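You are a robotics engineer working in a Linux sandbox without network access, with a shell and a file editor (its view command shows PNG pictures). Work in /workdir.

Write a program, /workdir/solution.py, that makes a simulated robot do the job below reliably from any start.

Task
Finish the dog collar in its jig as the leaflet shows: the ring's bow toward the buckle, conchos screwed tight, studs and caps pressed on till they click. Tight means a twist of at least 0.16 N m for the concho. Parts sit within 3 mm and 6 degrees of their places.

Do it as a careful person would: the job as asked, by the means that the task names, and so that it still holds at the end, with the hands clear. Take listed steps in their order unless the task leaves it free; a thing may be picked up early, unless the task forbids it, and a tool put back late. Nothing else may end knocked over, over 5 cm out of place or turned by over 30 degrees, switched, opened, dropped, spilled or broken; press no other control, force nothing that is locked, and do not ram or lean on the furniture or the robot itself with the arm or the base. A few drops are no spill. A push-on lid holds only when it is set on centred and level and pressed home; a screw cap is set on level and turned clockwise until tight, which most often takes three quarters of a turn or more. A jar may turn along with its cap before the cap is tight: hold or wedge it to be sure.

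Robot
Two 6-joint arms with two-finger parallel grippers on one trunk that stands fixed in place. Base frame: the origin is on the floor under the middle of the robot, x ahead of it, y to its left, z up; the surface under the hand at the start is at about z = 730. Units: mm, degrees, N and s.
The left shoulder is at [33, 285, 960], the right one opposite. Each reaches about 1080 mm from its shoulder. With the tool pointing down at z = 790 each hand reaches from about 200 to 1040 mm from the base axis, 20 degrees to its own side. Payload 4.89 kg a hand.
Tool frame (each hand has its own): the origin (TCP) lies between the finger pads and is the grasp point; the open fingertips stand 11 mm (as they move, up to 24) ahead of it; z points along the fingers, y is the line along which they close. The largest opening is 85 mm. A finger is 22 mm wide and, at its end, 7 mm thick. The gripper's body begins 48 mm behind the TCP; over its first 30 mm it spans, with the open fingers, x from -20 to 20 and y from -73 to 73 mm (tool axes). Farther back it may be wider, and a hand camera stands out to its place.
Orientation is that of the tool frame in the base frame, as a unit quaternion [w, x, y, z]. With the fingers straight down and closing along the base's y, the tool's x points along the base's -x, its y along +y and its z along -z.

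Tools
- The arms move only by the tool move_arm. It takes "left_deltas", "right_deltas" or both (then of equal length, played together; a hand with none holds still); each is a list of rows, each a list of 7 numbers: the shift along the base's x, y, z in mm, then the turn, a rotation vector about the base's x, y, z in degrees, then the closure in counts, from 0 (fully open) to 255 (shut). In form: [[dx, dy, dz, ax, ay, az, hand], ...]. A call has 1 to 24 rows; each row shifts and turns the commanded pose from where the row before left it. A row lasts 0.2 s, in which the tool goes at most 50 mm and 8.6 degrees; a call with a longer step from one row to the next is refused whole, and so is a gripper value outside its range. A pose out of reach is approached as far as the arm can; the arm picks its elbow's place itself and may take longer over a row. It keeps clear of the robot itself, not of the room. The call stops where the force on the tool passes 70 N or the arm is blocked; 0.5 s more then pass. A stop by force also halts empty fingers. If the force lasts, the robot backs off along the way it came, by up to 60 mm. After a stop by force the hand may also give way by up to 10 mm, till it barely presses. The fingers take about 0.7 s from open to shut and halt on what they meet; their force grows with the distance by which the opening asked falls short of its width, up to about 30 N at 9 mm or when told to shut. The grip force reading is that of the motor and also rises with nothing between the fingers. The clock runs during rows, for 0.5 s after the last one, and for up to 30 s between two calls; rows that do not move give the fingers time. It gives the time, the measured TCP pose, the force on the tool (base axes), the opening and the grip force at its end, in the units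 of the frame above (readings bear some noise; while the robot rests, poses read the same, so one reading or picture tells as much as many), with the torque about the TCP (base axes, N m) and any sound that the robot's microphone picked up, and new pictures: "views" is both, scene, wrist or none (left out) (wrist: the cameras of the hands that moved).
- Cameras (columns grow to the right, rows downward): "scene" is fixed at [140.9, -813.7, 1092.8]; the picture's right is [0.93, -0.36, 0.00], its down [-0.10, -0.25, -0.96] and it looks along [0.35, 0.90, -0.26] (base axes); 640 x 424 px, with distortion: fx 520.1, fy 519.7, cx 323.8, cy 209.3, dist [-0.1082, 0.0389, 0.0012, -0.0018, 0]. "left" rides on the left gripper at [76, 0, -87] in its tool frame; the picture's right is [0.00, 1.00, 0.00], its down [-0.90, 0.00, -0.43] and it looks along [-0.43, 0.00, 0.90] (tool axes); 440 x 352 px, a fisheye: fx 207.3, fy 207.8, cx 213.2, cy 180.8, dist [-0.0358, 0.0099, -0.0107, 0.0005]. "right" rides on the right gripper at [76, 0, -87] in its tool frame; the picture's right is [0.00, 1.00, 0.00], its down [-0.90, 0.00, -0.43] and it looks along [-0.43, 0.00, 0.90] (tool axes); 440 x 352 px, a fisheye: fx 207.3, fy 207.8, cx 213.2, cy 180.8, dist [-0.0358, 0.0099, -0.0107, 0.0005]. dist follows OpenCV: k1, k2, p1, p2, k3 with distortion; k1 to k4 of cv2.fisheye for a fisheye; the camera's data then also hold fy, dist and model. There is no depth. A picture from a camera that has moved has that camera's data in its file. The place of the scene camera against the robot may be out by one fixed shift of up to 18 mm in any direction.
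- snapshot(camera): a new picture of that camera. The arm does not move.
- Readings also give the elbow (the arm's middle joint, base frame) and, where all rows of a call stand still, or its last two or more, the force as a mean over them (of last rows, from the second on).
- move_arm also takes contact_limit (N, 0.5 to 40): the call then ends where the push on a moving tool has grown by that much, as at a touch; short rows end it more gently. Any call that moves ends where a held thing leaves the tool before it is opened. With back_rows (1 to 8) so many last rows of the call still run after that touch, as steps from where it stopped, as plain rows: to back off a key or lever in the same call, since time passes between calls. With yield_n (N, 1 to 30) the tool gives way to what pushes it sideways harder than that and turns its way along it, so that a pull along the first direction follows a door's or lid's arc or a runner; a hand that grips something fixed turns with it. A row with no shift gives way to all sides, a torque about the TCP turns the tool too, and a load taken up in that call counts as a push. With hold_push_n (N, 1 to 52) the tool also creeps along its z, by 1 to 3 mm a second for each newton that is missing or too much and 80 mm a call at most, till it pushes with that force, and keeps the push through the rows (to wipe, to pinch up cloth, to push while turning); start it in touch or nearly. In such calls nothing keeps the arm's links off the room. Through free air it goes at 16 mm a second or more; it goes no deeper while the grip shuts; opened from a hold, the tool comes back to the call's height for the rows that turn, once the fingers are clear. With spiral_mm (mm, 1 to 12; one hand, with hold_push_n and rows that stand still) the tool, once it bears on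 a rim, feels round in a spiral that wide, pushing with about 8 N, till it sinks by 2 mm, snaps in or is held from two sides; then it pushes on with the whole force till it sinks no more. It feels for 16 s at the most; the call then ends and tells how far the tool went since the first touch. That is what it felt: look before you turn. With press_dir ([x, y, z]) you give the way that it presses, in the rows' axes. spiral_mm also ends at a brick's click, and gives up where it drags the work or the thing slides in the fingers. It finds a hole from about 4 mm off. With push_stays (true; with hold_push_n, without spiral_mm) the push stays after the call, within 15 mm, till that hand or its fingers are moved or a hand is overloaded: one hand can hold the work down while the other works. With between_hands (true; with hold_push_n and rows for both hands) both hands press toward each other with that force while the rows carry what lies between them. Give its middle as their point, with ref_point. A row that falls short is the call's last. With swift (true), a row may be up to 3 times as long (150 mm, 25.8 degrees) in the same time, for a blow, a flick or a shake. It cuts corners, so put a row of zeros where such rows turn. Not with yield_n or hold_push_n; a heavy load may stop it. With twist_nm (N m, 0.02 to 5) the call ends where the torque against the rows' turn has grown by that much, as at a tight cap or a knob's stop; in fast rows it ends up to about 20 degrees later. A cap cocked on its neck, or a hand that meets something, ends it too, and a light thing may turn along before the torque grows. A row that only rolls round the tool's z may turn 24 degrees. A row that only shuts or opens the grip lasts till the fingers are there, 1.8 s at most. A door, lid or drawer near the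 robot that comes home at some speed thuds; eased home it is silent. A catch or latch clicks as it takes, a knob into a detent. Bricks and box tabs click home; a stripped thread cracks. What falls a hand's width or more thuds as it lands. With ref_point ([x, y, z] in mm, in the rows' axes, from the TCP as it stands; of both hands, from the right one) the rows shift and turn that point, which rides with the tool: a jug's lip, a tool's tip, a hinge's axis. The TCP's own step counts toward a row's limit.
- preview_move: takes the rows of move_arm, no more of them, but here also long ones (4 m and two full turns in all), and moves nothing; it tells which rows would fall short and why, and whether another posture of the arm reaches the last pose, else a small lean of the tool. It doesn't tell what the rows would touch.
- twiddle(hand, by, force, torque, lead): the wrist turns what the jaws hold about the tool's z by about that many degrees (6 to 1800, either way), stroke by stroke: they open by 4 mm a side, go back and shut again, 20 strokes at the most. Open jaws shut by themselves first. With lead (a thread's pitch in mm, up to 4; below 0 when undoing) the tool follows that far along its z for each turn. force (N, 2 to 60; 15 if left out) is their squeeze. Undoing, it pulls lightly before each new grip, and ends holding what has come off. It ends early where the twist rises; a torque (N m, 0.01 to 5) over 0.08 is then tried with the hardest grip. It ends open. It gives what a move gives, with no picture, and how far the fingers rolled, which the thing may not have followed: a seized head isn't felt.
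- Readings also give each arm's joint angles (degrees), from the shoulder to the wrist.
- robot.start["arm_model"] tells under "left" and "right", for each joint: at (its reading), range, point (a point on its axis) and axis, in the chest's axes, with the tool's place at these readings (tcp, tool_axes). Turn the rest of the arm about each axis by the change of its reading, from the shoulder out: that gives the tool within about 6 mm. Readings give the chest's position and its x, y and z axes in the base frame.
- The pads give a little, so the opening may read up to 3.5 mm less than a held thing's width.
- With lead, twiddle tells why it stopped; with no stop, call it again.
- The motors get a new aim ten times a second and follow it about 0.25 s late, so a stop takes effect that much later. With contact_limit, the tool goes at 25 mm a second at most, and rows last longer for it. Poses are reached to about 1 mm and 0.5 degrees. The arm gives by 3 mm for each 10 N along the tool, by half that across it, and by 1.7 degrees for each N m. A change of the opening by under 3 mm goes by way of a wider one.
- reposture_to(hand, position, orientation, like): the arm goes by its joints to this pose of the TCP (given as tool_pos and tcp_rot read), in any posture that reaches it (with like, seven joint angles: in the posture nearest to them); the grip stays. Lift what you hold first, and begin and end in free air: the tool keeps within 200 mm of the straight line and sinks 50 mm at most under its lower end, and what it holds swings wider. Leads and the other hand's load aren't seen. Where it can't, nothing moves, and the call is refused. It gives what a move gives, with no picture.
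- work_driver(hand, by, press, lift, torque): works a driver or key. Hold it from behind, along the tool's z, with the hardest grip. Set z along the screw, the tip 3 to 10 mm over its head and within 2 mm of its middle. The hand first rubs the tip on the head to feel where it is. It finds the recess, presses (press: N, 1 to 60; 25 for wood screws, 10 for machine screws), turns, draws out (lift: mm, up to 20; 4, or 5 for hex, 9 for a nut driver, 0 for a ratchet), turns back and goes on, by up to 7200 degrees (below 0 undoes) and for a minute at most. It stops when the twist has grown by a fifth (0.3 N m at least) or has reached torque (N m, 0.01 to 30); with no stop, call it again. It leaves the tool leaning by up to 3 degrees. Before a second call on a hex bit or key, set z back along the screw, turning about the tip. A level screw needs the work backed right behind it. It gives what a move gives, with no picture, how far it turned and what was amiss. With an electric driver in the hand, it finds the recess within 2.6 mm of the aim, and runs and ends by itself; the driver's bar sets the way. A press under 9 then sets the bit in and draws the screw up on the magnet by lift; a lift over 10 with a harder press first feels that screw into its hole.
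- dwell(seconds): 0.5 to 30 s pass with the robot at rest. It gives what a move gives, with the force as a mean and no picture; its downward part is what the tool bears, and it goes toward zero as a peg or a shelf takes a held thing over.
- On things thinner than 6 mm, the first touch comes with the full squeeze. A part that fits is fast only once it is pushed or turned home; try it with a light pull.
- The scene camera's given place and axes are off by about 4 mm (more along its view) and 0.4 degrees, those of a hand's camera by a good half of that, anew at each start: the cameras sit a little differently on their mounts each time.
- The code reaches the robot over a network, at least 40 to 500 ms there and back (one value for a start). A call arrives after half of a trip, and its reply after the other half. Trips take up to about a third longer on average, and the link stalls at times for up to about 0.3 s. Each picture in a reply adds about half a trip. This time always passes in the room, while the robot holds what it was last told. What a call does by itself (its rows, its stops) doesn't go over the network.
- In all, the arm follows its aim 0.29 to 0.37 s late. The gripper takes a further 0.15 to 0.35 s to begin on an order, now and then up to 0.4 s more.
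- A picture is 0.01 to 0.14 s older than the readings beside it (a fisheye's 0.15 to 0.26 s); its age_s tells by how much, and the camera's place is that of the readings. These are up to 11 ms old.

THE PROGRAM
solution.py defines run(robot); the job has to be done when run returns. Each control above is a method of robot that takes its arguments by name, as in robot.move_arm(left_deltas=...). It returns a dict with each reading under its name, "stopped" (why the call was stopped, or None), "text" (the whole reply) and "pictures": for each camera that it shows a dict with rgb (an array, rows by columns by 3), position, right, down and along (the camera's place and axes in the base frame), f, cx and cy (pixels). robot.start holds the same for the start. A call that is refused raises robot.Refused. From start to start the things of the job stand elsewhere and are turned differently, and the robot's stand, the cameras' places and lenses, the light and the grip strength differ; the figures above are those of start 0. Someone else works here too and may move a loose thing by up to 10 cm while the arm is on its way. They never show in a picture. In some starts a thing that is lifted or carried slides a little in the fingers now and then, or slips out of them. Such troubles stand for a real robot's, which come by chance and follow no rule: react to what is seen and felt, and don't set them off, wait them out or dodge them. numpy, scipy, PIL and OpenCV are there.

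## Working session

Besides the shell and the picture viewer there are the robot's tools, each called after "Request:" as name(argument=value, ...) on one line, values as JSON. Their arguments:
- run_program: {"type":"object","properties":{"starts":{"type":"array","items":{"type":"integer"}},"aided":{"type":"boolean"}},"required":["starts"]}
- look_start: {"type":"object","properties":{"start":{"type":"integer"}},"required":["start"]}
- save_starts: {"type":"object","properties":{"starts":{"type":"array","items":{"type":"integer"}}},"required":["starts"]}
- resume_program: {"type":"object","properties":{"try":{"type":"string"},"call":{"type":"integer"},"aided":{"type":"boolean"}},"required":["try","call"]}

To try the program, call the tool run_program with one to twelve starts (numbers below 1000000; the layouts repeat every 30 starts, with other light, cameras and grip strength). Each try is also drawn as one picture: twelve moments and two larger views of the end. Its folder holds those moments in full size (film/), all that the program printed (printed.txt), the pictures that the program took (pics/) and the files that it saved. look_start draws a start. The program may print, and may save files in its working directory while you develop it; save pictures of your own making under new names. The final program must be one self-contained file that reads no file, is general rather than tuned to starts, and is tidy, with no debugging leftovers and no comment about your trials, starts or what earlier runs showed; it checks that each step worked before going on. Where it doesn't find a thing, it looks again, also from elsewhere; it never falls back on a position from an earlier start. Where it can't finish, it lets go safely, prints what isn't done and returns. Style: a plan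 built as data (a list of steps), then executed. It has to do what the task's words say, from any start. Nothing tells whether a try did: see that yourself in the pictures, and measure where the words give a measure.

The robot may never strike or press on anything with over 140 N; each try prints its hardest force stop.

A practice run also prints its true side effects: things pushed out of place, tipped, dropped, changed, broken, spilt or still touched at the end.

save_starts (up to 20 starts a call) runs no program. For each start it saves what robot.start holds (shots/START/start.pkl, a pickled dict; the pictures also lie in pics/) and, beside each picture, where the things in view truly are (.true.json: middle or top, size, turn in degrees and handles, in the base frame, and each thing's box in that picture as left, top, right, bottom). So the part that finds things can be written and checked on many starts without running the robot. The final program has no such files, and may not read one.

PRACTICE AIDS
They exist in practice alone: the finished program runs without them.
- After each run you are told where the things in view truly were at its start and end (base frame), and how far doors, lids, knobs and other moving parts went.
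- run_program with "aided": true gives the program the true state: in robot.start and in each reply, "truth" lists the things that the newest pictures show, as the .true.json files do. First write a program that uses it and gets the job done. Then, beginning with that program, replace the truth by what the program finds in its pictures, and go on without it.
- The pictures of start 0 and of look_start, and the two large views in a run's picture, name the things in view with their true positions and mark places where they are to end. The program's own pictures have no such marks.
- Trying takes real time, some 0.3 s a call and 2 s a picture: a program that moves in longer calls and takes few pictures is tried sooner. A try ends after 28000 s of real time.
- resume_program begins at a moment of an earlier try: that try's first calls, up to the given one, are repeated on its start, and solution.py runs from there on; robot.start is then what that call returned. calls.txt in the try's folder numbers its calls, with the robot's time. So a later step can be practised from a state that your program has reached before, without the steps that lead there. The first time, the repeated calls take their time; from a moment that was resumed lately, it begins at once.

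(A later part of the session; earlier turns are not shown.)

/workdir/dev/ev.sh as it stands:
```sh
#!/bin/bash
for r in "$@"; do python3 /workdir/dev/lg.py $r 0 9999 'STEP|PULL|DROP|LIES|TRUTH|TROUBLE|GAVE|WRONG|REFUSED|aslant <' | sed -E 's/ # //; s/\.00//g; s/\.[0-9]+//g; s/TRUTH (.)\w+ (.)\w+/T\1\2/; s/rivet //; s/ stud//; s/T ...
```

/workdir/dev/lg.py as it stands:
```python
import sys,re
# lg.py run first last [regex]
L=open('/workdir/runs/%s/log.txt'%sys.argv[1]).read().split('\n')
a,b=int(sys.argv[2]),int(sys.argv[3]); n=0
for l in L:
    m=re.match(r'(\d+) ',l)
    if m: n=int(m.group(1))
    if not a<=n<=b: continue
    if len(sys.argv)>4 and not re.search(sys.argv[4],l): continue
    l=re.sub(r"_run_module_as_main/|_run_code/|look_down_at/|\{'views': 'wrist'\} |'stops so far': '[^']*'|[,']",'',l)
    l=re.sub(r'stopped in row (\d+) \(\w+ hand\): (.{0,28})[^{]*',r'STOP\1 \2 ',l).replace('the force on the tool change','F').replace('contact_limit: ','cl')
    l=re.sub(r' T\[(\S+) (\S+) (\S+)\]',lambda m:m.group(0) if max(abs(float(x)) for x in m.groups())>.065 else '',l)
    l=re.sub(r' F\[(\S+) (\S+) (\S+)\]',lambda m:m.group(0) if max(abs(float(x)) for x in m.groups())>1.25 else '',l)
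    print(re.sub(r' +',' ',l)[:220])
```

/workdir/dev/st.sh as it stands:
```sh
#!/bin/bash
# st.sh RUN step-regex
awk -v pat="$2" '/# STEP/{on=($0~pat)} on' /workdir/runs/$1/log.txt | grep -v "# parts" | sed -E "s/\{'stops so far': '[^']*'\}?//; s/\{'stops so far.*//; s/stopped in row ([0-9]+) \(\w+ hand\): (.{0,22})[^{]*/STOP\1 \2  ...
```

```bash
cd /workdir; md5sum solution.py; dev/ev.sh 036_start607 036_start613 036_start640 | cut -c1-900
```

```text
6f6a863e09c01655e319f0520249eead  solution.py

 ring at +210 mm|DROP 406 217 7 -41| ring slipped |TlF dee ring 392 223 756 33|LIES 0 <394 221 h126> 175 40|aslant <403 210 h126> 10 -10|PULL <377 221 h180> 47 0|TlF dee ring 368 220 747 0|LIES 0 <367 219 h36> 173 68|aslant <356 211 h36> 10 4| left arm did not get there: STOP1 the force on the tool passed |TlF dee ring 368 220 747 0|LIES 0 <367 219 h396> 170 67|aslant <356 211 h396> 10 4|
 keeper at +210 mm|DROP 402 279 1 -41| keeper slipped |TlF ring keeper 383 278 749 0|LIES 0 <383 277 h108> 231 52|aslant <383 277 h108> 6 -3|PULL <372 277 h179> 51 1|TlF ring keeper 305 221 749 0|LIES 0 <306 221 h0> 174 129|aslant <306 221 h0> 0 4| keeper at +210 mm does not go over its post|TlF ring keeper 305 220 749 0|LIES 0 <306 219 h90> 172 129|aslant <306 219 h90> 0 4| keeper is no longer where it was seen|TlF ring keeper 316 191 749 0|LIES 0 <317 191 h90> 143 117|aslant <317 191 h90> 0 -5|PULL <309 199 h135> 44 2|TlF ring keeper 306 222 749 0|LIES 0 <307 222 h48> 174 127|aslant <307 222 h48> 0 4|
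 cap at +225 mm|DROP 399 292 4 -89| cap slipped |TlF cap 371 294 749 0|LIES 0 <372 294 h270> 247 64|aslant <372 293 h105> 3 4|
 cap at +194 mm|DROP 401 231 2 -89| cap slipped |TlF cap 372 231 749 0|LIES 0 <372 231 h350> 186 63|aslant <373 231 h90> -3 4|
 rosette at +100 mm|DROP 401 150 3 -90| rosette slipped |TlF leather rosette 395 151 756 37|LIES 0 <397 152 h90> 106 39|aslant <397 152 h179> 6 2|PULL <378 152 h179> 35 -0|TlF leather rosette 371 150 746 0|LIES 0 <372 150 h-90> 104 64|aslant <372 150 h149> 0 4|
 rosette at +0 mm|DROP 393 38 10 -89| rosette slipped |TlF leather rosette 392 38 755 32|LIES 0 <393 38 h90> -7 43|aslant <393 38 h180> 6 4|PULL <378 37 h180> 35 0|TlF leather rosette 365 149 746 0|LIES 0 <366 149 h-90> 103 70|aslant <366 149 h90> 0 4|
 rosette at -100 mm|DROP 389 -64 14 -89| rosette slipped |TlF leather rosette 393 -65 755 33|LIES 0 <394 -65 h90> -111 42|aslant <394 -65 h180> 6 4|PULL <378 -65 h180> 35 0|TlF leather rosette 305 -200 746 0|LIES 0 <306 -200 h-90> -246 130|aslant <306 -200 h90> 0 4|
 concho at +100 mm|DROP 401 148 2 -89| concho slipped |TlF concho 373 149 751 161|LIES 180 <373 148 h0> 102 63|aslant <379 148 h0> -30 4|TlF concho 355 178 754 143|LIES 180 <358 178 h135> 130 77|aslant <353 182 h135> 0 4|TlF concho 352 171 750 180|LIES 180 <353 171 h0> 123 82|aslant <353 177 h90> 0 2|TlF concho 356 173 751 161|LIES 180 <357 174 h-26> 126 78|aslant <355 179 h108> 0 4|TlF concho 356 166 750 180|LIES 180 <357 166 h0> 119 79|aslant <362 163 h-30> -30 4| left arm did not get there: out of reach|TlF concho 356 166 750 180|LIES 180 <357 166 h0> 118 78|aslant <362 163 h-30> -30 4| left arm did not get there: out of reach|TlF concho 356 166 750 180|LIES 180 <357 166 h90> 117 78|aslant <362 163 h-30> -30 4| left arm did not get there: out of reach|TlF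 concho 356 166 750 180|LIES 180 <357 166 h45> 117 78|aslant <362 163 h-30> -30 4| left arm did not get there: out of reach|GAVEUP g
 concho at +0 mm|DROP 400 47 3 -90| concho slipped |TlF concho 356 166 750 180|LIES 180 <356 166 h-135> 119 79|aslant <357 160 h-75> -30 4|TlF concho 358 164 757 90|LIES 90 <360 163 h90> 116 76|aslant <360 172 h90> 0 4|TlF concho 355 147 750 0|LIES 0 <356 147 h-90> 101 80|aslant <356 148 h90> 0 4|
 concho at -100 mm|DROP 398 -47 6 -90| concho slipped |TlF concho 368 -46 751 161|LIES 180 <368 -45 h-90> -93 68|aslant <370 -51 h-75> -30 4|TlF concho 356 178 751 161|LIES 180 <359 178 h-90> 130 77|aslant <353 178 h-180> 0 4|TlF concho 358 173 751 161|LIES 180 <360 172 h0> 124 76|aslant <365 169 h-30> -30 3| left arm did not get there: out of reach|TlF concho 374 48 751 161|LIES 180 <373 48 h0> -1 62|aslant <379 48 h0> -30 4|TlF concho 355 217 750 0|LIES 0 <356 217 h-90> 168 79|aslant <356 217 h90> 0 4|
 cone at +164 mm|DROP 399 198 5 -90| cone slipped |TlF cone 394 193 750 124|LIES 135 <396 193 h166> 145 43|aslant <402 193 h1> 0 0|
 cone at +36 mm|DROP 400 62 3 -90| cone slipped |
 stone at +136 mm|DROP 402 187 2 -90| stone slipped |TlF cone 306 85 751 90|LIES None <277 118 h110> 71 159|
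 stone at -136 mm|DROP 396 -86 5 90| stone slipped |


 ring at +210 mm|DROP 443 256 6 -102| ring slipped |TlF dee ring 441 273 755 32|LIES 0 <442 271 h450> 225 43|aslant <442 257 h450> 10 -10|PULL <427 271 h180> 43 0|TlF dee ring 415 219 747 0|LIES 0 <413 219 h-6> 173 71|aslant <399 220 h-6> 10 -0|PULL <402 219 h180> 40 2|TlF dee ring 415 220 747 0|LIES 0 <416 223 h-90> 176 69|aslant <416 237 h-90> 10 4|
 keeper at +210 mm|DROP 450 256 2 -77| keeper slipped |TROUBLE no loose keeper is in sight|TROUBLE no loose keeper is in sight|TROUBLE no loose keeper is in sight|TROUBLE no loose keeper is in sight|GAVEUP gave up on the keeper at +210 mm|
 cap at +225 mm|DROP 450 272 3 -90| cap slipped |TlF cap 443 271 751 90|LIES 90 <443 271 h540> 224 42|aslant <448 271 h360> 0 4| left arm did not get there: out of reach|TlF cap 443 271 751 90|LIES 90 <444 271 h180> 223 32|aslant <440 269 h195> -30 3| fingers missed the stray cap|TlF cap 443 271 751 90|LIES 90 <444 271 h540> 223 32|aslant <440 270 h555> -30 2| fingers missed the stray cap|TlF cap 443 271 751 90|LIES 90 <443 271 h540> 223 32|aslant <439 270 h555> -30 3| fingers missed the stray cap|GAVEUP gave up on the cap at +225 mm|
 cap at +194 mm|DROP 453 256 0 -90| cap slipped |TlF cap 443 271 751 90|LIES 90 <444 271 h180> 224 42|aslant <447 269 h330> 0 -3|PULL <426 281 h150> 14 -5| fingers met something on the way down to the stray cap|TlF cap 443 271 751 90|LIES 90 <444 272 h530> 222 31|aslant <442 268 h605> 0 3| fingers missed the stray cap|TlF cap 444 256 749 180|LIES 90 <445 258 h420> 208 31|aslant <446 262 h435> 0 3| fingers missed the stray cap|TlF cap 443 271 751 90|LIES 90 <444 271 h540> 223 31|aslant <443 267 h615> 0 4| fingers missed the stray cap|GAVEUP gave up on the cap at +194 mm|
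 rosette at +100 mm|DROP 451 125 1 -90| rosette slipped |TlF leather rosette 442 125 755 32|LIES 0 <443 125 h90> 79 43|aslant <443 125 h180> 6 4|PULL <428 125 h180> 35 0|TlF leather rosette 355 152 746 0|LIES 0 <356 152 h-90> 105 130|aslant <356 152 h90> 0 4|
 rosette at +0 mm|DROP 452 65 1 -90| rosette slipped |TlF leather rosette 427 64 746 180|LIES 0 <427 64 h90> 18 59|aslant <427 64 h165> 0 4|
 rosette at -100 mm|DROP 446 -71 6 -90| rosette slipped |TlF leather rosette 443 -72 756 34|LIES 0 <444 -71 h90> -117 41|aslant <444 -71 h179> 6 4|PULL <428 -71 h179> 35 0|TlF leather rosette 356 151 746 0|LIES 0 <356 152 h-90> 105 130|aslant <356 152 h89> 0 4|
 concho at +100 mm|DROP 447 176 6 -90| concho slipped |TlF concho 421 175 751 161|LIES 180 <422 175 h180> 128 63|aslant <416 175 h180> -30 4|TlF concho 355 149 750 0|LIES 0 <356 150 h-90> 102 130|aslant <356 150 h89> 0 4|
 concho at +0 mm|DROP 442 76 11 -90| concho slipped |TlF concho 441 76 757 42|LIES 0 <443 76 h90> 31 42|aslant <443 77 h180> 6 4|PULL <428 77 h180> 27 1|TlF concho 356 148 750 0|LIES 0 <356 149 h-90> 102 129|aslant <356 149 h90> 0 4|
 concho at -100 mm|DROP 446 -40 6 -90| concho slipped |TlF concho 416 -41 751 161|LIES 180 <415 -40 h0> -87 70|aslant <421 -42 h-15> -30 4|TlF concho 356 184 751 161|LIES 180 <355 184 h26> 137 131|aslant <360 186 h26> -30 4|TlF concho 358 219 750 0|LIES 0 <359 219 h-90> 172 127|aslant <359 219 h90> 0 4|
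 cone at +164 mm|DROP 448 190 5 -90| cone slipped |TlF cone 441 189 751 90|LIES 90 <442 189 h180> 143 44|aslant <447 189 h0> 0 4|
 cone at +36 mm|TlF cone 354 163 750 124|LIES 135 <354 165 h-81> 117 130|aslant <355 159 h-81> -30 4|TlF cone 356 155 751 0|LIES 0 <356 156 h-90> 109 128|aslant <357 156 h89> 0 4|DROP 451 83 2 -90| cone slipped |
 stone at +136 mm|DROP 449 194 3 -90| stone slipped |TlF turquoise 442 194 752 90|LIES 90 <442 195 h540> 148 43|aslant <447 195 h360> 0 4|TlF turquoise 352 226 751 164|LIES 180 <352 226 h90> 179 133|aslant <352 232 h90> -30 4|TlF turquoise 359 241 751 164|LIES 180 <360 241 h-90> 194 124|aslant <360 235 h-90> -30 4|TlF turquoise 356 228 752 90|LIES 90 <356 227 h100> 181 129|aslant <356 232 h85> -30 4|TlF turquoise 353 233 750 0|LIES 0 <354 232 h90> 187 132|aslant <353 234 h90> 0 4|
 stone at -136 mm|DROP 451 -62 2 -90| stone slipped |


 ring at +210 mm|DROP 386 321 8 -120| ring slipped |TlF dee ring 391 336 757 28|LIES 0 <391 333 h774> 237 44|aslant <382 322 h774> 10 -10|PULL <377 333 h180> 47 1|TlF dee ring 365 267 747 0|LIES 0 <364 267 h-30> 171 71|aslant <352 274 h-30> 10 1| fingers met something on the way down to the ring|TlF dee ring 365 267 747 0|LIES 0 <363 267 h330> 171 69|aslant <351 274 h330> 10 -1|PULL <356 259 h225> 42 2| fingers missed the stray ring|TROUBLE no loose ring is in sight|TROUBLE no loose ring is in sight|GAVEUP gave up on the ring at +210 mm|
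 keeper at +210 mm|REFUSED 440 200 1020 380 440 920|REFUSED 400 120 1040 320 400 900|REFUSED 440 400 920 440 400 920| left wrist could not be turned over|DROP 395 327 7 -121| keeper slipped |TlF ring keeper 388 331 749 0|LIES 0 <387 329 h258> 233 43|aslant <387 329 h438> 0 -10|PULL <372 329 h180> 51 0| left arm did not get there: STOP1 the force on the tool passed |TlF ring keeper 391 331 749 0|LIES 0 <391 330 h90> 234 40|aslant <391 330 h90> 0 -10|PULL <373 330 h180> 51 -0|TlF ring keeper 304 198 749 0|LIES 0 <304 198 h0> 102 128|aslant <304 198 h180> 0 4|
 cap at +225 mm|DROP 397 293 4 -89| cap slipped |
 cap at +194 mm|TlF cap 397 293 749 0|LIES 180 <397 293 h171> 198 38|aslant <403 293 h6> 0 -3|PULL <377 293 h180> 13 -0|TlF cap 374 279 749 0|LIES 0 <374 278 h190> 184 61|aslant <374 279 h90> -3 4|DROP 401 316 1 -90| cap slipped |TlF cap 381 320 751 90|LIES 90 <381 319 h350> 223 54|aslant <385 318 h350> -30 4|TlF cap 354 211 749 0|LIES 0 <354 209 h10> 114 80|aslant <355 210 h89> -3 4|
 rosette at +100 mm|DROP 400 201 3 -90| rosette slipped |TlF leather rosette 394 200 756 36|LIES 0 <395 199 h90> 104 40|aslant <395 199 h179> 6 3|PULL <378 200 h179> 35 0|TlF leather rosette 369 268 746 0|LIES 0 <369 268 h-90> 172 66|aslant <369 268 h89> 0 3| fingers met something on the way down to the rosette|TlF leather rosette 369 268 746 0|LIES 0 <369 267 h90> 173 65|aslant <369 267 h150> 0 4|
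 rosette at +0 mm|DROP 390 110 12 -90| rosette slipped |TlF leather rosette 386 111 746 0|LIES 0 <385 110 h90> 15 50|aslant <385 110 h180> 0 4|PULL <374 110 h180> 35 2|TlF leather rosette 368 273 746 0|LIES 0 <369 272 h-90> 176 66|aslant <369 272 h135> 0 4|
 rosette at -100 mm|DROP 398 -28 5 -90| rosette slipped |TlF leather rosette 392 -28 755 32|LIES 0 <393 -28 h90> -123 43|aslant <393 -28 h180> 6 4|PULL <378 -28 h180> 35 0|TlF leather rosette 306 -153 746 0|LIES 0 <306 -153 h-90> -248 130|aslant <306 -153 h90> 0 4|
 concho at +100 mm|DROP 398 221 4 -90| concho slipped |TlF concho 368 222 751 161|LIES 180 <366 221 h-90> 125 68|aslant <369 216 h-60> -30 4|TlF concho 348 156 756 127|LIES 180 <348 156 h108> 62 87|aslant <345 161 h123> 0 -0|PULL <346 159 h135> 28 -1|TlF concho 307 207 751 161|LIES 180 <306 207 h-90> 112 128|aslant <306 201 h-90> -30 4|TlF concho 311 146 757 89|LIES 90 <312 145 h110> 49 122|aslant <311 154 h95> 0 3|TlF concho 316 129 750 0|LIES 0 <316 128 h-90> 33 118|aslant <317 129 h90> 0 4|
 concho at +0 mm|DROP 396 121 7 -90| concho slipped |TlF concho 364 121 751 161|LIES 180 <363 121 h0> 24 73|aslant <369 122 h15> -30 4|TlF concho 355 161 754 143|LIES 180 <357 160 h161> 63 78|aslant <351 161 h161> 0 4|TlF concho 359 160 750 180|LIES 180 <359 159 h0> 62 76|aslant <355 163 h135> 0 4|TlF concho 355 152 750 180|LIES 180 <355 151 h0> 53 80|aslant <353 156 h105> 0 4|TlF concho 356 154 750 180|LIES 180 <357 154 h0> 56 79|aslant <354 159 h120> 0 4|TlF concho 356 151 751 160|LIES 180 <358 151 h180> 53 77|aslant <362 146 h315> -30 2|TlF concho 358 157 750 180|LIES 180 <359 157 h0> 59 77|aslant <356 162 h120> 0 3|TlF concho 352 153 751 161|LIES 180 <352 153 h-45> 57 83|aslant <346 156 h-210> 0 3| concho at +0 mm does not go over its post|
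 concho at -100 mm|TlF concho 305 -151 750 180|LIES 180 <305 -151 h0> -248 130|aslant <311 -151 h0> -30 4|TlF concho 347 -69 757 90|LIES 90 <348 -70 h90> -167 86|aslant <348 -61 h90> 0 4|TlF concho 350 -84 750 0|LIES 0 <351 -84 h-90> -181 84|aslant <351 -85 h90> 0 4|DROP 396 -4 7 -90| concho slipped |TlF concho 364 -2 751 161|LIES 180 <364 -2 h0> -98 71|aslant <369 -3 h-15> -30 4|TlF concho 351 -85 750 0|LIES 0 <352 -85 h-90> -181 83|aslant <352 -85 h89> 0 4|
 cone at +164 mm|DROP 400 266 2 -90| cone slipped |TlF cone 390 266 750 124|LIES 135 <392 265 h180> 169 44|aslant <398 265 h0> 0 4| left arm did not get there: out of reach|
 cone at +36 mm|TlF cone 329 178 750 124|LIES 135 <330 175 h138> 78 105|aslant <335 171 h-41> 0 1|DROP 400 153 3 -90| cone slipped |TlF cone 377 167 751 90|LIES 90 <379 167 h360> 70 57|aslant <384 167 h360> -30 4| cone is not where it was seen|TlF cone 390 266 750 124|LIES 135 <391 265 h-168> 169 44|aslant <397 265 h-3> 0 0| left arm did not get there: out of reach|TlF cone 390 266 750 124|LIES 135 <391 264 h-158> 168 43|aslant <397 265 h6> 0 1|TlF cone 312 134 751 90|LIES 90 <312 132 h430> 35 123|aslant <314 137 h430> -30 4|TlF cone 317 144 751 0|LIES 0 <318 144 h-90> 47 115|aslant <319 144 h90> 0 4|
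 stone at +136 mm|DROP 401 224 2 -90| stone slipped |TlF turquoise 360 223 750 0|LIES 0 <361 222 h90> 126 75|aslant <360 222 h345> 6 4|
 stone at -136 mm|DROP 395 -60 5 89| stone slipped |
```

```bash
cd /workdir; dev/st.sh 036_start607 "STEP ring" | sed -n 12,60p; echo ------; dev/st.sh 036_start640 "STEP (ring|keeper)" | sed -n 12,125p
```

```text
 # DROP [406.83 217.12] 7.08 -41.69
16 66.4 l _do2/bring/_pick2 n20 p[399.2 224.6 797.6] e[-41.6 -0.1 -0.0] w33.3 
17 70.8 l _do2/bring/_pick2 n10 p[398.0 224.5 845.8] e[-41.6 -0.1 -0.0] w0.0 
 # TROUBLE the ring slipped out of the fingers
18 72.3 l _do2/clear_hand n2 p[398.0 224.5 845.8] e[-41.6 -0.1 -0.0] w10.2 
19 75.7 l look n12 p[433.5 178.9 815.8] e[-89.7 -0.1 -0.1] w10.2 PIC9
20 79.3 l survey/set_wrist n12 p[380.8 440.3 920.3] e[-89.7 -0.1 -0.1] w10.2 
21 84.0 l survey/set_wrist nreposture_to {'hand': 'left'} p[440.2 199.9 1019.6] e[-90.0 0.1 0.2] w10.2 
22 87.5 l survey/look n13 p[390.0 195.3 860.9] e[0.0 0.0 0.1] w10.2 PIC10
23 91.6 l survey/look n14 p[389.4 -104.2 859.6] e[0.0 -0.2 -0.0] w10.2 PIC11
24 99.5 l inspect/look n18 p[393.4 143.9 814.9] e[-89.8 -0.0 -0.2] w10.2 PIC12
 # near [ring<403.19 210.11 744.58 h126.0> 0.90]
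 # TRUTH left False [[dee ring [392.00 223.00 756.00] 33]]
 # LIES 0 <394.96 221.44 744.58 h126.0> [175.46 40.99]
 # aslant <403.19 210.11 744.58 h126.0> 10 -10.00
 # PULL <377.96 221.44 744.58 h180.0> 47.70 0.03
25 103.7 l pull_clear/seize/feel_down n14 p[389.2 221.8 807.3] e[-0.1 -0.2 -0.0] w57.7 
26 108.1 l pull_clear/seize/feel_down n17 {cl4} p[389.1 221.7 768.9] e[-0.1 -0.2 -0.0] w57.7 
27 110.3 l is_ready/pull_clear/seize n1 p[389.1 221.7 769.1] e[-0.1 -0.2 -0.0] w42.1 
28 116.2 l pull_clear/put_down/feel_down n19 p[365.6 226.8 784.2] e[-89.8 0.2 -0.3] w42.1 
29 119.2 l pull_clear/put_down/feel_down n10 {cl4} p[365.1 227.0 769.2] e[-89.8 -0.0 -0.2] F[0.4 0.3 2.6] w42.1 
30 123.8 l inspect/look n15 p[362.2 129.8 815.6] e[-90.3 0.0 -0.2] w50.6 PIC13
 # near [ring<356.00 211.00 744.58 h36.0> 0.99]
31 126.1 l inspect/look n5 p[364.4 141.9 815.3] e[-90.3 0.0 -0.2] w50.6 PIC14
 # near [ring<356.00 211.00 744.58 h36.0> 0.99]
 # TRUTH left False [[dee ring [368.00 220.00 747.00] 0]]
 # LIES 0 <367.33 219.23 744.58 h36.0> [173.25 68.62]
 # aslant <356.00 211.00 744.58 h36.0> 10 4
32 129.2 l locate_place/look n8 p[431.5 178.7 817.0] e[-90.3 0.1 -0.2] w50.6 PIC15
 # fit_strap <435.99 46.12 761.38 h90.0>
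33 132.6 l locate/look n8 p[365.0 142.3 815.0] e[-90.3 0.0 -0.2] w50.6 PIC16
 # pinpoint <355.94 210.92 744.58 h36.2>
34 136.8 l _pick2/pick/feel_down n14 p[363.9 217.4 786.5] e[-144.0 0.3 -0.1] w45.4 
35 139.5 l _pick2/pick/feel_down n10 {cl4} p[363.6 216.8 766.7] e[-144.0 0.2 -0.2] w45.4 STOP9 the force on the tool {'stopped in row 9 (left hand)': 
36 141.4 l bring/_pick2/pick n1 p[363.2 216.7 768.3] e[-144.0 0.2 -0.2] F[-1.01 0.15 4.64] w34.1 STOP1 the force on the tool 
 # TROUBLE the left arm did not get there: STOP1 the force on the tool 
37 144.2 l _do2/clear_hand n7 p[363.6 216.5 814.6] e[-144.0 -0.1 0.3] w42.5 
38 147.6 l look n12 p[433.3 180.0 813.4] e[-90.0 0.1 0.2] w42.5 PIC17
39 151.6 l survey/overview/look n14 p[421.0 -1.1 1049.5] e[0.1 -0.1 -0.1] w42.5 PIC18
 # find_strap <435.00 48.50 761.38 h90.0>
40 155.6 l survey/look n14 p[444.2 214.9 859.8] e[0.1 -0.1 -0.1] w42.5 PIC19
41 158.9 l survey/look n11 p[445.5 45.7 859.2] e[0.1 -0.1 -0.1] w42.5 PIC20
42 162.2 l survey/look n11 p[442.3 -125.0 860.6] e[0.1 -0.1 -0.1] w42.5 PIC21
43 171.6 l inspect/look n19 p[365.3 143.5 814.6] e[-90.0 0.1 -0.1] w42.5 PIC22
 # near [ring<356.00 211.00 744.58 h396.0> 0.98]
 # TRUTH left False [[dee ring [368.00 220.00 747.00] 0]]
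 # LIES 0 <367.33 219.23 744.58 h396.0> [170.73 67.67]
 # aslant <356.00 211.00 744.58 h396.0> 10 4
44 174.6 l locate_place/look n8 p[432.4 181.9 815.4] e[-90.0 0.1 0.2] w42.5 PIC23
------
 # DROP [386.75 321.32] 8.77 -120.91
17 64.4 l _do2/bring/_pick2 n14 p[392.3 330.0 795.2] e[-120.9 0.2 0.1] w33.4 
18 68.9 l _do2/bring/_pick2 n10 p[392.4 329.3 844.0] e[-120.9 0.2 0.1] w0.2 
 # TROUBLE the ring slipped out of the fingers
19 70.5 l _do2/clear_hand n2 p[392.4 329.3 844.0] e[-120.9 0.2 0.1] w9.9 
20 73.3 l look n10 p[434.2 232.3 814.9] e[-90.0 0.2 -0.0] w9.9 PIC9
21 76.5 l survey/set_wrist n11 p[378.7 440.1 920.2] e[-90.0 0.2 -0.0] w9.9 
22 81.1 l survey/set_wrist nreposture_to {'hand': 'left'} p[439.7 200.3 1020.2] e[-89.8 0.2 -0.1] w9.9 
23 84.5 l survey/look n13 p[389.4 244.6 859.9] e[-0.3 0.3 0.2] w9.9 PIC10
24 88.2 l survey/look n14 p[388.9 -56.0 859.1] e[-0.3 0.3 0.2] w9.9 PIC11
25 96.3 l inspect/look n20 p[392.2 260.3 814.8] e[-90.0 -0.1 0.2] w9.9 PIC12
 # near [ring<382.85 322.41 744.72 h774.0> 0.90]
 # TRUTH left False [[dee ring [391.00 336.00 757.00] 28]]
 # LIES 0 <391.08 333.73 744.72 h774.0> [237.96 44.13]
 # aslant <382.85 322.41 744.72 h774.0> 10 -10.00
 # PULL <377.08 333.73 744.72 h180.0> 47.70 1.05
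26 100.3 l pull_clear/seize/feel_down n14 p[388.0 333.1 807.8] e[-0.1 0.3 0.2] w57.1 
27 104.5 l pull_clear/seize/feel_down n17 {cl4} p[388.2 333.6 769.1] e[-0.1 0.3 0.2] w57.1 
28 106.6 l is_ready/pull_clear/seize n1 p[388.2 333.6 769.1] e[-0.1 0.3 0.2] w41.5 
29 112.6 l pull_clear/put_down/feel_down n21 p[363.7 271.2 785.0] e[-90.2 -0.5 -0.0] w41.5 
30 115.4 l pull_clear/put_down/feel_down n10 {cl4} p[364.3 271.9 768.4] e[-90.2 -0.5 -0.0] F[1.1 -1.8 2.2] w41.5 
31 119.6 l inspect/look n15 p[364.2 181.4 815.7] e[-90.2 -0.2 -0.0] w50.1 PIC13
 # near [ring<352.00 274.00 744.72 h-30.0> 0.97]
32 121.8 l inspect/look n5 p[362.9 191.9 815.4] e[-90.2 -0.2 -0.0] w50.1 PIC14
 # near [ring<352.00 274.00 744.72 h-30.0> 0.99]
 # TRUTH left False [[dee ring [365.00 267.00 747.00] 0]]
 # LIES 0 <364.12 267.00 744.72 h-30.0> [171.23 71.08]
 # aslant <352.00 274.00 744.72 h-30.0> 10 1.01
33 124.7 l locate_place/look n9 p[434.2 231.5 814.7] e[-90.2 -0.2 -0.0] w50.1 PIC15
 # fit_strap <435.32 95.59 761.52 h90.0>
34 128.1 l locate/look n9 p[362.4 191.4 815.6] e[-90.2 -0.2 -0.0] w50.1 PIC16
 # pinpoint <351.67 274.26 744.72 h-29.1>
35 132.1 l _pick2/pick/feel_down n14 p[360.4 268.7 786.1] e[-29.2 -0.1 0.2] w45.8 
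36 133.9 l _pick2/pick/feel_down n10 {cl4} p[360.9 268.8 776.1] e[-29.2 -0.1 0.2] w45.8 STOP6 the force on the tool {'stopped in row 6 (left hand)': "
 # TROUBLE the fingers met something on the way down to the ring
37 136.5 l _do2/clear_hand n7 p[360.5 267.2 814.9] e[-29.2 -0.1 0.2] w54.4 
38 139.9 l look n13 p[434.0 230.3 814.3] e[-89.9 -0.2 0.0] w54.4 PIC17
39 144.0 l survey/overview/look n15 p[421.1 -0.5 1049.8] e[-0.1 -0.0 0.2] w54.4 PIC18
 # find_strap <433.63 96.49 761.52 h90.2>
40 148.0 l survey/look n15 p[443.8 263.6 859.5] e[-0.1 -0.0 0.2] w54.4 PIC19
41 151.2 l survey/look n11 p[444.3 93.5 860.5] e[-0.1 -0.0 0.2] w54.4 PIC20
42 154.3 l survey/look n11 p[443.4 -77.2 859.0] e[-0.1 -0.0 0.2] w54.4 PIC21
43 163.5 l inspect/look n19 p[366.1 195.2 814.8] e[-90.1 -0.2 -0.0] w54.4 PIC22
 # near [ring<351.77 274.40 744.72 h330.0> 0.99]
 # TRUTH left False [[dee ring [365.00 267.00 747.00] 0]]
 # LIES 0 <363.89 267.40 744.72 h330.0> [171.17 69.09]
 # aslant <351.77 274.40 744.72 h330.0> 10 -1.08
 # PULL <356.14 259.59 744.72 h225.2> 42.80 2.14
44 167.9 l pull_clear/seize/feel_down n16 p[363.5 266.8 806.8] e[44.9 0.2 0.2] w52.6 
45 172.1 l pull_clear/seize/feel_down n17 {cl4} p[363.8 267.0 768.8] e[44.9 0.2 0.2] w52.6 
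46 174.2 l is_ready/pull_clear/seize n1 p[363.5 266.9 768.9] e[45.0 0.4 0.1] F[0.11 -0.51 5.32] w0.1 
 # TROUBLE the fingers missed the stray ring
47 176.8 l _do2/clear_hand n7 p[363.1 266.5 814.9] e[45.0 0.1 0.1] w9.6 
48 180.6 l look n15 p[432.7 232.0 814.4] e[-90.0 -0.1 0.1] w9.6 PIC23
49 184.7 l survey/overview/look n15 p[420.4 -0.5 1049.2] e[-0.2 0.3 0.1] w9.6 PIC24
 # find_strap <433.00 96.50 761.52 h90.0>
50 188.7 l survey/look n15 p[390.1 243.8 860.4] e[-0.3 0.1 0.3] w9.6 PIC25
51 192.5 l survey/look n14 p[390.1 -56.6 859.2] e[-0.3 0.1 0.2] w9.6 PIC26
 # TROUBLE no loose ring is in sight
52 197.3 l _do2/clear_hand n2 p[390.2 -56.5 859.2] e[-0.3 0.1 0.2] w19.7 
53 202.0 l look n19 p[432.8 232.0 814.1] e[-90.2 -0.2 0.2] w19.7 PIC27
54 206.0 l survey/overview/look n15 p[419.8 -0.2 1050.9] e[-0.5 0.1 0.2] w19.7 PIC28
 # find_strap <433.00 96.50 761.52 h90.0>
55 210.0 l survey/look n15 p[444.7 264.2 859.6] e[-0.5 -0.0 0.3] w19.7 PIC29
56 213.2 l survey/look n11 p[443.6 94.9 859.5] e[-0.5 0.1 0.2] w19.7 PIC30
57 216.3 l survey/look n11 p[445.5 -74.9 859.5] e[-0.5 0.1 0.2] w19.7 PIC31
 # TROUBLE no loose ring is in sight
 # GAVEUP gave up on the ring at +210 mm
58 222.1 l _do2/clear_hand n2 p[445.5 -74.9 859.5] e[-0.5 0.1 0.2] w31.7 
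 # STEP keeper at +210 mm
59 225.5 l bring/take_over/set_wrist n13 p[439.4 200.5 1019.6] e[-90.2 -0.3 -0.0] w31.7 
 # REFUSED [[440 200 1020] [380 440 920]]
60 227.8 l bring/take_over/set_wrist n7 p[400.9 120.8 1040.0] e[-90.2 -0.3 -0.0] w31.7 
 # REFUSED [[400 120 1040] [320 400 900]]
61 231.4 l bring/take_over/set_wrist n13 p[440.2 400.5 920.5] e[-90.2 -0.3 -0.0] w31.7 
 # REFUSED [[440 400 920] [440 400 920]]
 # TROUBLE the left wrist could not be turned over
62 233.2 l _do2/clear_hand n2 p[440.2 400.5 920.6] e[-90.2 -0.3 -0.0] w40.8 {'heard': 'thud'} 
63 236.4 l look n12 p[431.9 232.1 813.9] e[-90.2 -0.3 -0.0] w40.8 PIC32
64 240.0 l survey/look n13 p[390.1 244.2 860.1] e[-0.2 -0.0 0.5] w40.8 PIC33
65 243.7 l survey/look n14 p[391.0 -54.8 859.7] e[-0.2 -0.0 0.2] w40.8 PIC34
66 248.7 l bring/take_over/set_wrist n13 p[439.3 199.7 1021.3] e[-90.0 -0.3 -0.2] w40.8 
67 253.2 l bring/take_over/set_wrist nreposture_to {'hand': 'left'} p[380.2 440.0 920.4] e[-90.1 0.0 -0.3] w40.8 
68 256.6 l locate_place/look n13 p[432.1 232.7 814.7] e[-90.1 -0.2 0.2] w40.8 PIC35
 # fit_strap <435.95 95.79 761.52 h90.2>
69 260.5 l locate/look n11 p[269.6 299.3 813.7] e[-89.7 0.0 0.5] w40.8 PIC36
 # pinpoint <270.13 375.47 752.72 h90.3>
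70 263.6 l _pick2/pick/feel_down n10 p[270.1 375.4 788.7] e[-89.7 0.0 0.5] w30.4 
71 265.2 l _pick2/pick/feel_down n4 {cl4} p[269.7 375.4 780.0] e[-89.7 0.0 0.5] w30.4 
72 266.6 l bring/_pick2/pick n1 p[269.7 375.4 780.1] e[-89.7 0.0 0.5] w20.0 
 # origin [-0.16 0.43 27.38]
 # DROP [395.37 327.16] 7.27 -121.44
73 270.6 l bring/_pick2 n16 p[395.2 327.7 801.9] e[-121.4 -0.1 0.2] w20.0 
74 274.8 l bring/_pick2 n10 p[394.8 326.6 844.5] e[-121.4 -0.1 0.2] w0.0 
 # TROUBLE the keeper slipped out of the fingers
75 276.4 l _do2/clear_hand n2 p[394.8 326.6 844.5] e[-121.4 -0.1 0.2] w9.8 
76 279.2 l look n10 p[434.5 231.7 815.2] e[-89.8 0.1 0.4] w9.8 PIC37
77 282.4 l survey/set_wrist n11 p[378.4 440.0 920.4] e[-89.8 0.1 0.4] w9.8 
78 287.0 l survey/set_wrist nreposture_to {'hand': 'left'} p[440.2 200.0 1020.6] e[-90.2 0.1 0.1] w9.8 
79 290.4 l survey/overview/look n13 p[420.0 -1.3 1049.2] e[0.1 -0.1 0.1] w9.8 PIC38
 # find_strap <433.12 96.49 761.52 h90.4>
80 294.4 l survey/look n15 p[443.4 264.6 860.7] e[0.0 -0.1 0.1] w9.8 PIC39
81 297.6 l survey/look n11 p[443.6 94.7 860.0] e[0.0 -0.1 0.1] w9.8 PIC40
82 300.7 l survey/look n11 p[443.4 -75.8 858.4] e[0.0 -0.1 0.1] w9.8 PIC41
83 307.9 l inspect/look n21 p[387.2 252.7 813.1] e[-89.3 -0.0 -0.2] w9.8 PIC42
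 # near [keeper<387.93 329.85 744.72 h258.0> 0.90]
 # TRUTH left False [[ring keeper [388.00 331.00 749.00] 0]]
 # LIES 0 <387.93 329.85 744.72 h258.0> [233.70 43.45]
 # aslant <387.93 329.85 744.72 h438.0> 0 -10.00
 # PULL <372.93 329.74 744.72 h180.4> 51.60 0.63
84 312.2 l pull_clear/seize/feel_down n16 p[382.9 330.9 793.1] e[0.8 -0.2 0.1] w62.2 
85 315.2 l pull_clear/seize/feel_down n11 {cl4} p[383.7 330.0 771.1] e[0.8 -0.3 0.1] w62.2 
86 316.4 l pull_clear/seize/settle n2 p[383.9 329.8 770.2] e[0.8 -0.2 0.1] w62.2 
87 317.8 l is_ready/pull_clear/seize n1 p[383.6 330.0 772.7] e[0.8 -0.3 0.0] F[-0.87 -0.05 2.23] w11.0 STOP1 the force on the tool 
```

```bash
cd /workdir; for r in 607 613 640; do grep -B3 "TROUBLE.*out of reach" runs/036_start$r/log.txt | grep -v "^--" | sed -E "s/\{'stops so far': '[^']*'\}?//; s/,//g; s/ T\[[^]]*\]//" | cut -c1-210; done | head -60
```

```text
  # aslant <362.20 163.00 750.58 h-30.0> -30 4
342 1113.3 l is_ready/seize/feel_down n17  p[351.3 90.6 814.6] e[153.2 6.4 3.9] j6 -176 F[-1.2 -0.2 0.6] w35.9  {'left hand out of reach approached as far as the arm can': 'row 9 (row 9: joint 6 at its end (1 i
  # resync 22.80
  # TROUBLE the left arm did not get there: out of reach
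  # aslant <362.20 163.09 750.58 h-30.0> -30 4
350 1142.2 l is_ready/seize/feel_down n17  p[354.4 86.8 814.2] e[153.3 -0.1 0.2] j6 -176 F[-0.3 0.9 -0.5] w44.7  {'left hand out of reach approached as far as the arm can': 'row 7 (row 7: joint 6 at its end (1 
  # resync 30.12
  # TROUBLE the left arm did not get there: out of reach
  # aslant <362.20 163.79 750.58 h-30.0> -30 4
357 1167.6 l is_ready/seize/feel_down n17  p[356.9 88.2 816.0] e[154.0 -0.2 0.3] j6 -175 F[-0.7 -0.7 -0.5] w52.6  {'left hand out of reach approached as far as the arm can': 'row 7 (row 7: joint 6 at its end (1
  # resync 30.28
  # TROUBLE the left arm did not get there: out of reach
  # aslant <362.20 163.90 750.58 h-30.0> -30 4
365 1196.4 l is_ready/seize/feel_down n17  p[354.2 87.2 814.2] e[153.8 0.1 -0.2] j6 -175 F[0.4 0.0 0.3] w61.4  {'left hand out of reach approached as far as the arm can': 'row 7 (row 7: joint 6 at its end (1 is
  # resync 30.29
  # TROUBLE the left arm did not get there: out of reach
  # aslant <365.20 169.50 750.58 h-30.0> -30 3.95
436 1435.9 l is_ready/seize/feel_down n22  p[358.7 97.5 814.3] e[146.1 0.1 0.1] j6 176 F[0.2 -0.1 0.4] w35.9  {'left hand out of reach approached as far as the arm can': 'row 12 (row 12: joint 6 at its end (1 i
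  # resync 30.11
  # TROUBLE the left arm did not get there: out of reach
  # aslant <448.11 271.49 750.31 h360.0> 0 4
95 322.2 l is_ready/seize/feel_down n16  p[437.9 256.2 816.4] e[179.9 0.0 -0.0] j6 -176 F[0.3 0.7 -0.2] w22.0  {'left hand out of reach approached as far as the arm can': 'row 10 (row 10: joint 6 at its end (1 
  # resync 0.11
  # TROUBLE the left arm did not get there: out of reach
  # aslant <398.00 265.79 750.72 h0.0> 0 4
506 1653.0 l is_ready/seize/feel_down n16  p[385.6 262.7 817.2] e[-179.5 -0.1 0.3] j6 -175 F[0.6 0.4 -0.4] w22.8  {'left hand out of reach approached as far as the arm can': 'row 11 (row 11: joint 6 at its end 
  # resync 0.58
  # TROUBLE the left arm did not get there: out of reach
  # aslant <397.95 265.03 750.72 h-3.2> 0 0.97
562 1831.0 l is_ready/seize/feel_down n16  p[388.2 240.4 815.1] e[176.6 0.0 -0.1] j6 -176 F[-0.2 -0.8 -0.8] w23.0  {'left hand out of reach approached as far as the arm can': 'row 9 (row 9: joint 6 at its end (
  # resync 0.26
  # TROUBLE the left arm did not get there: out of reach
```

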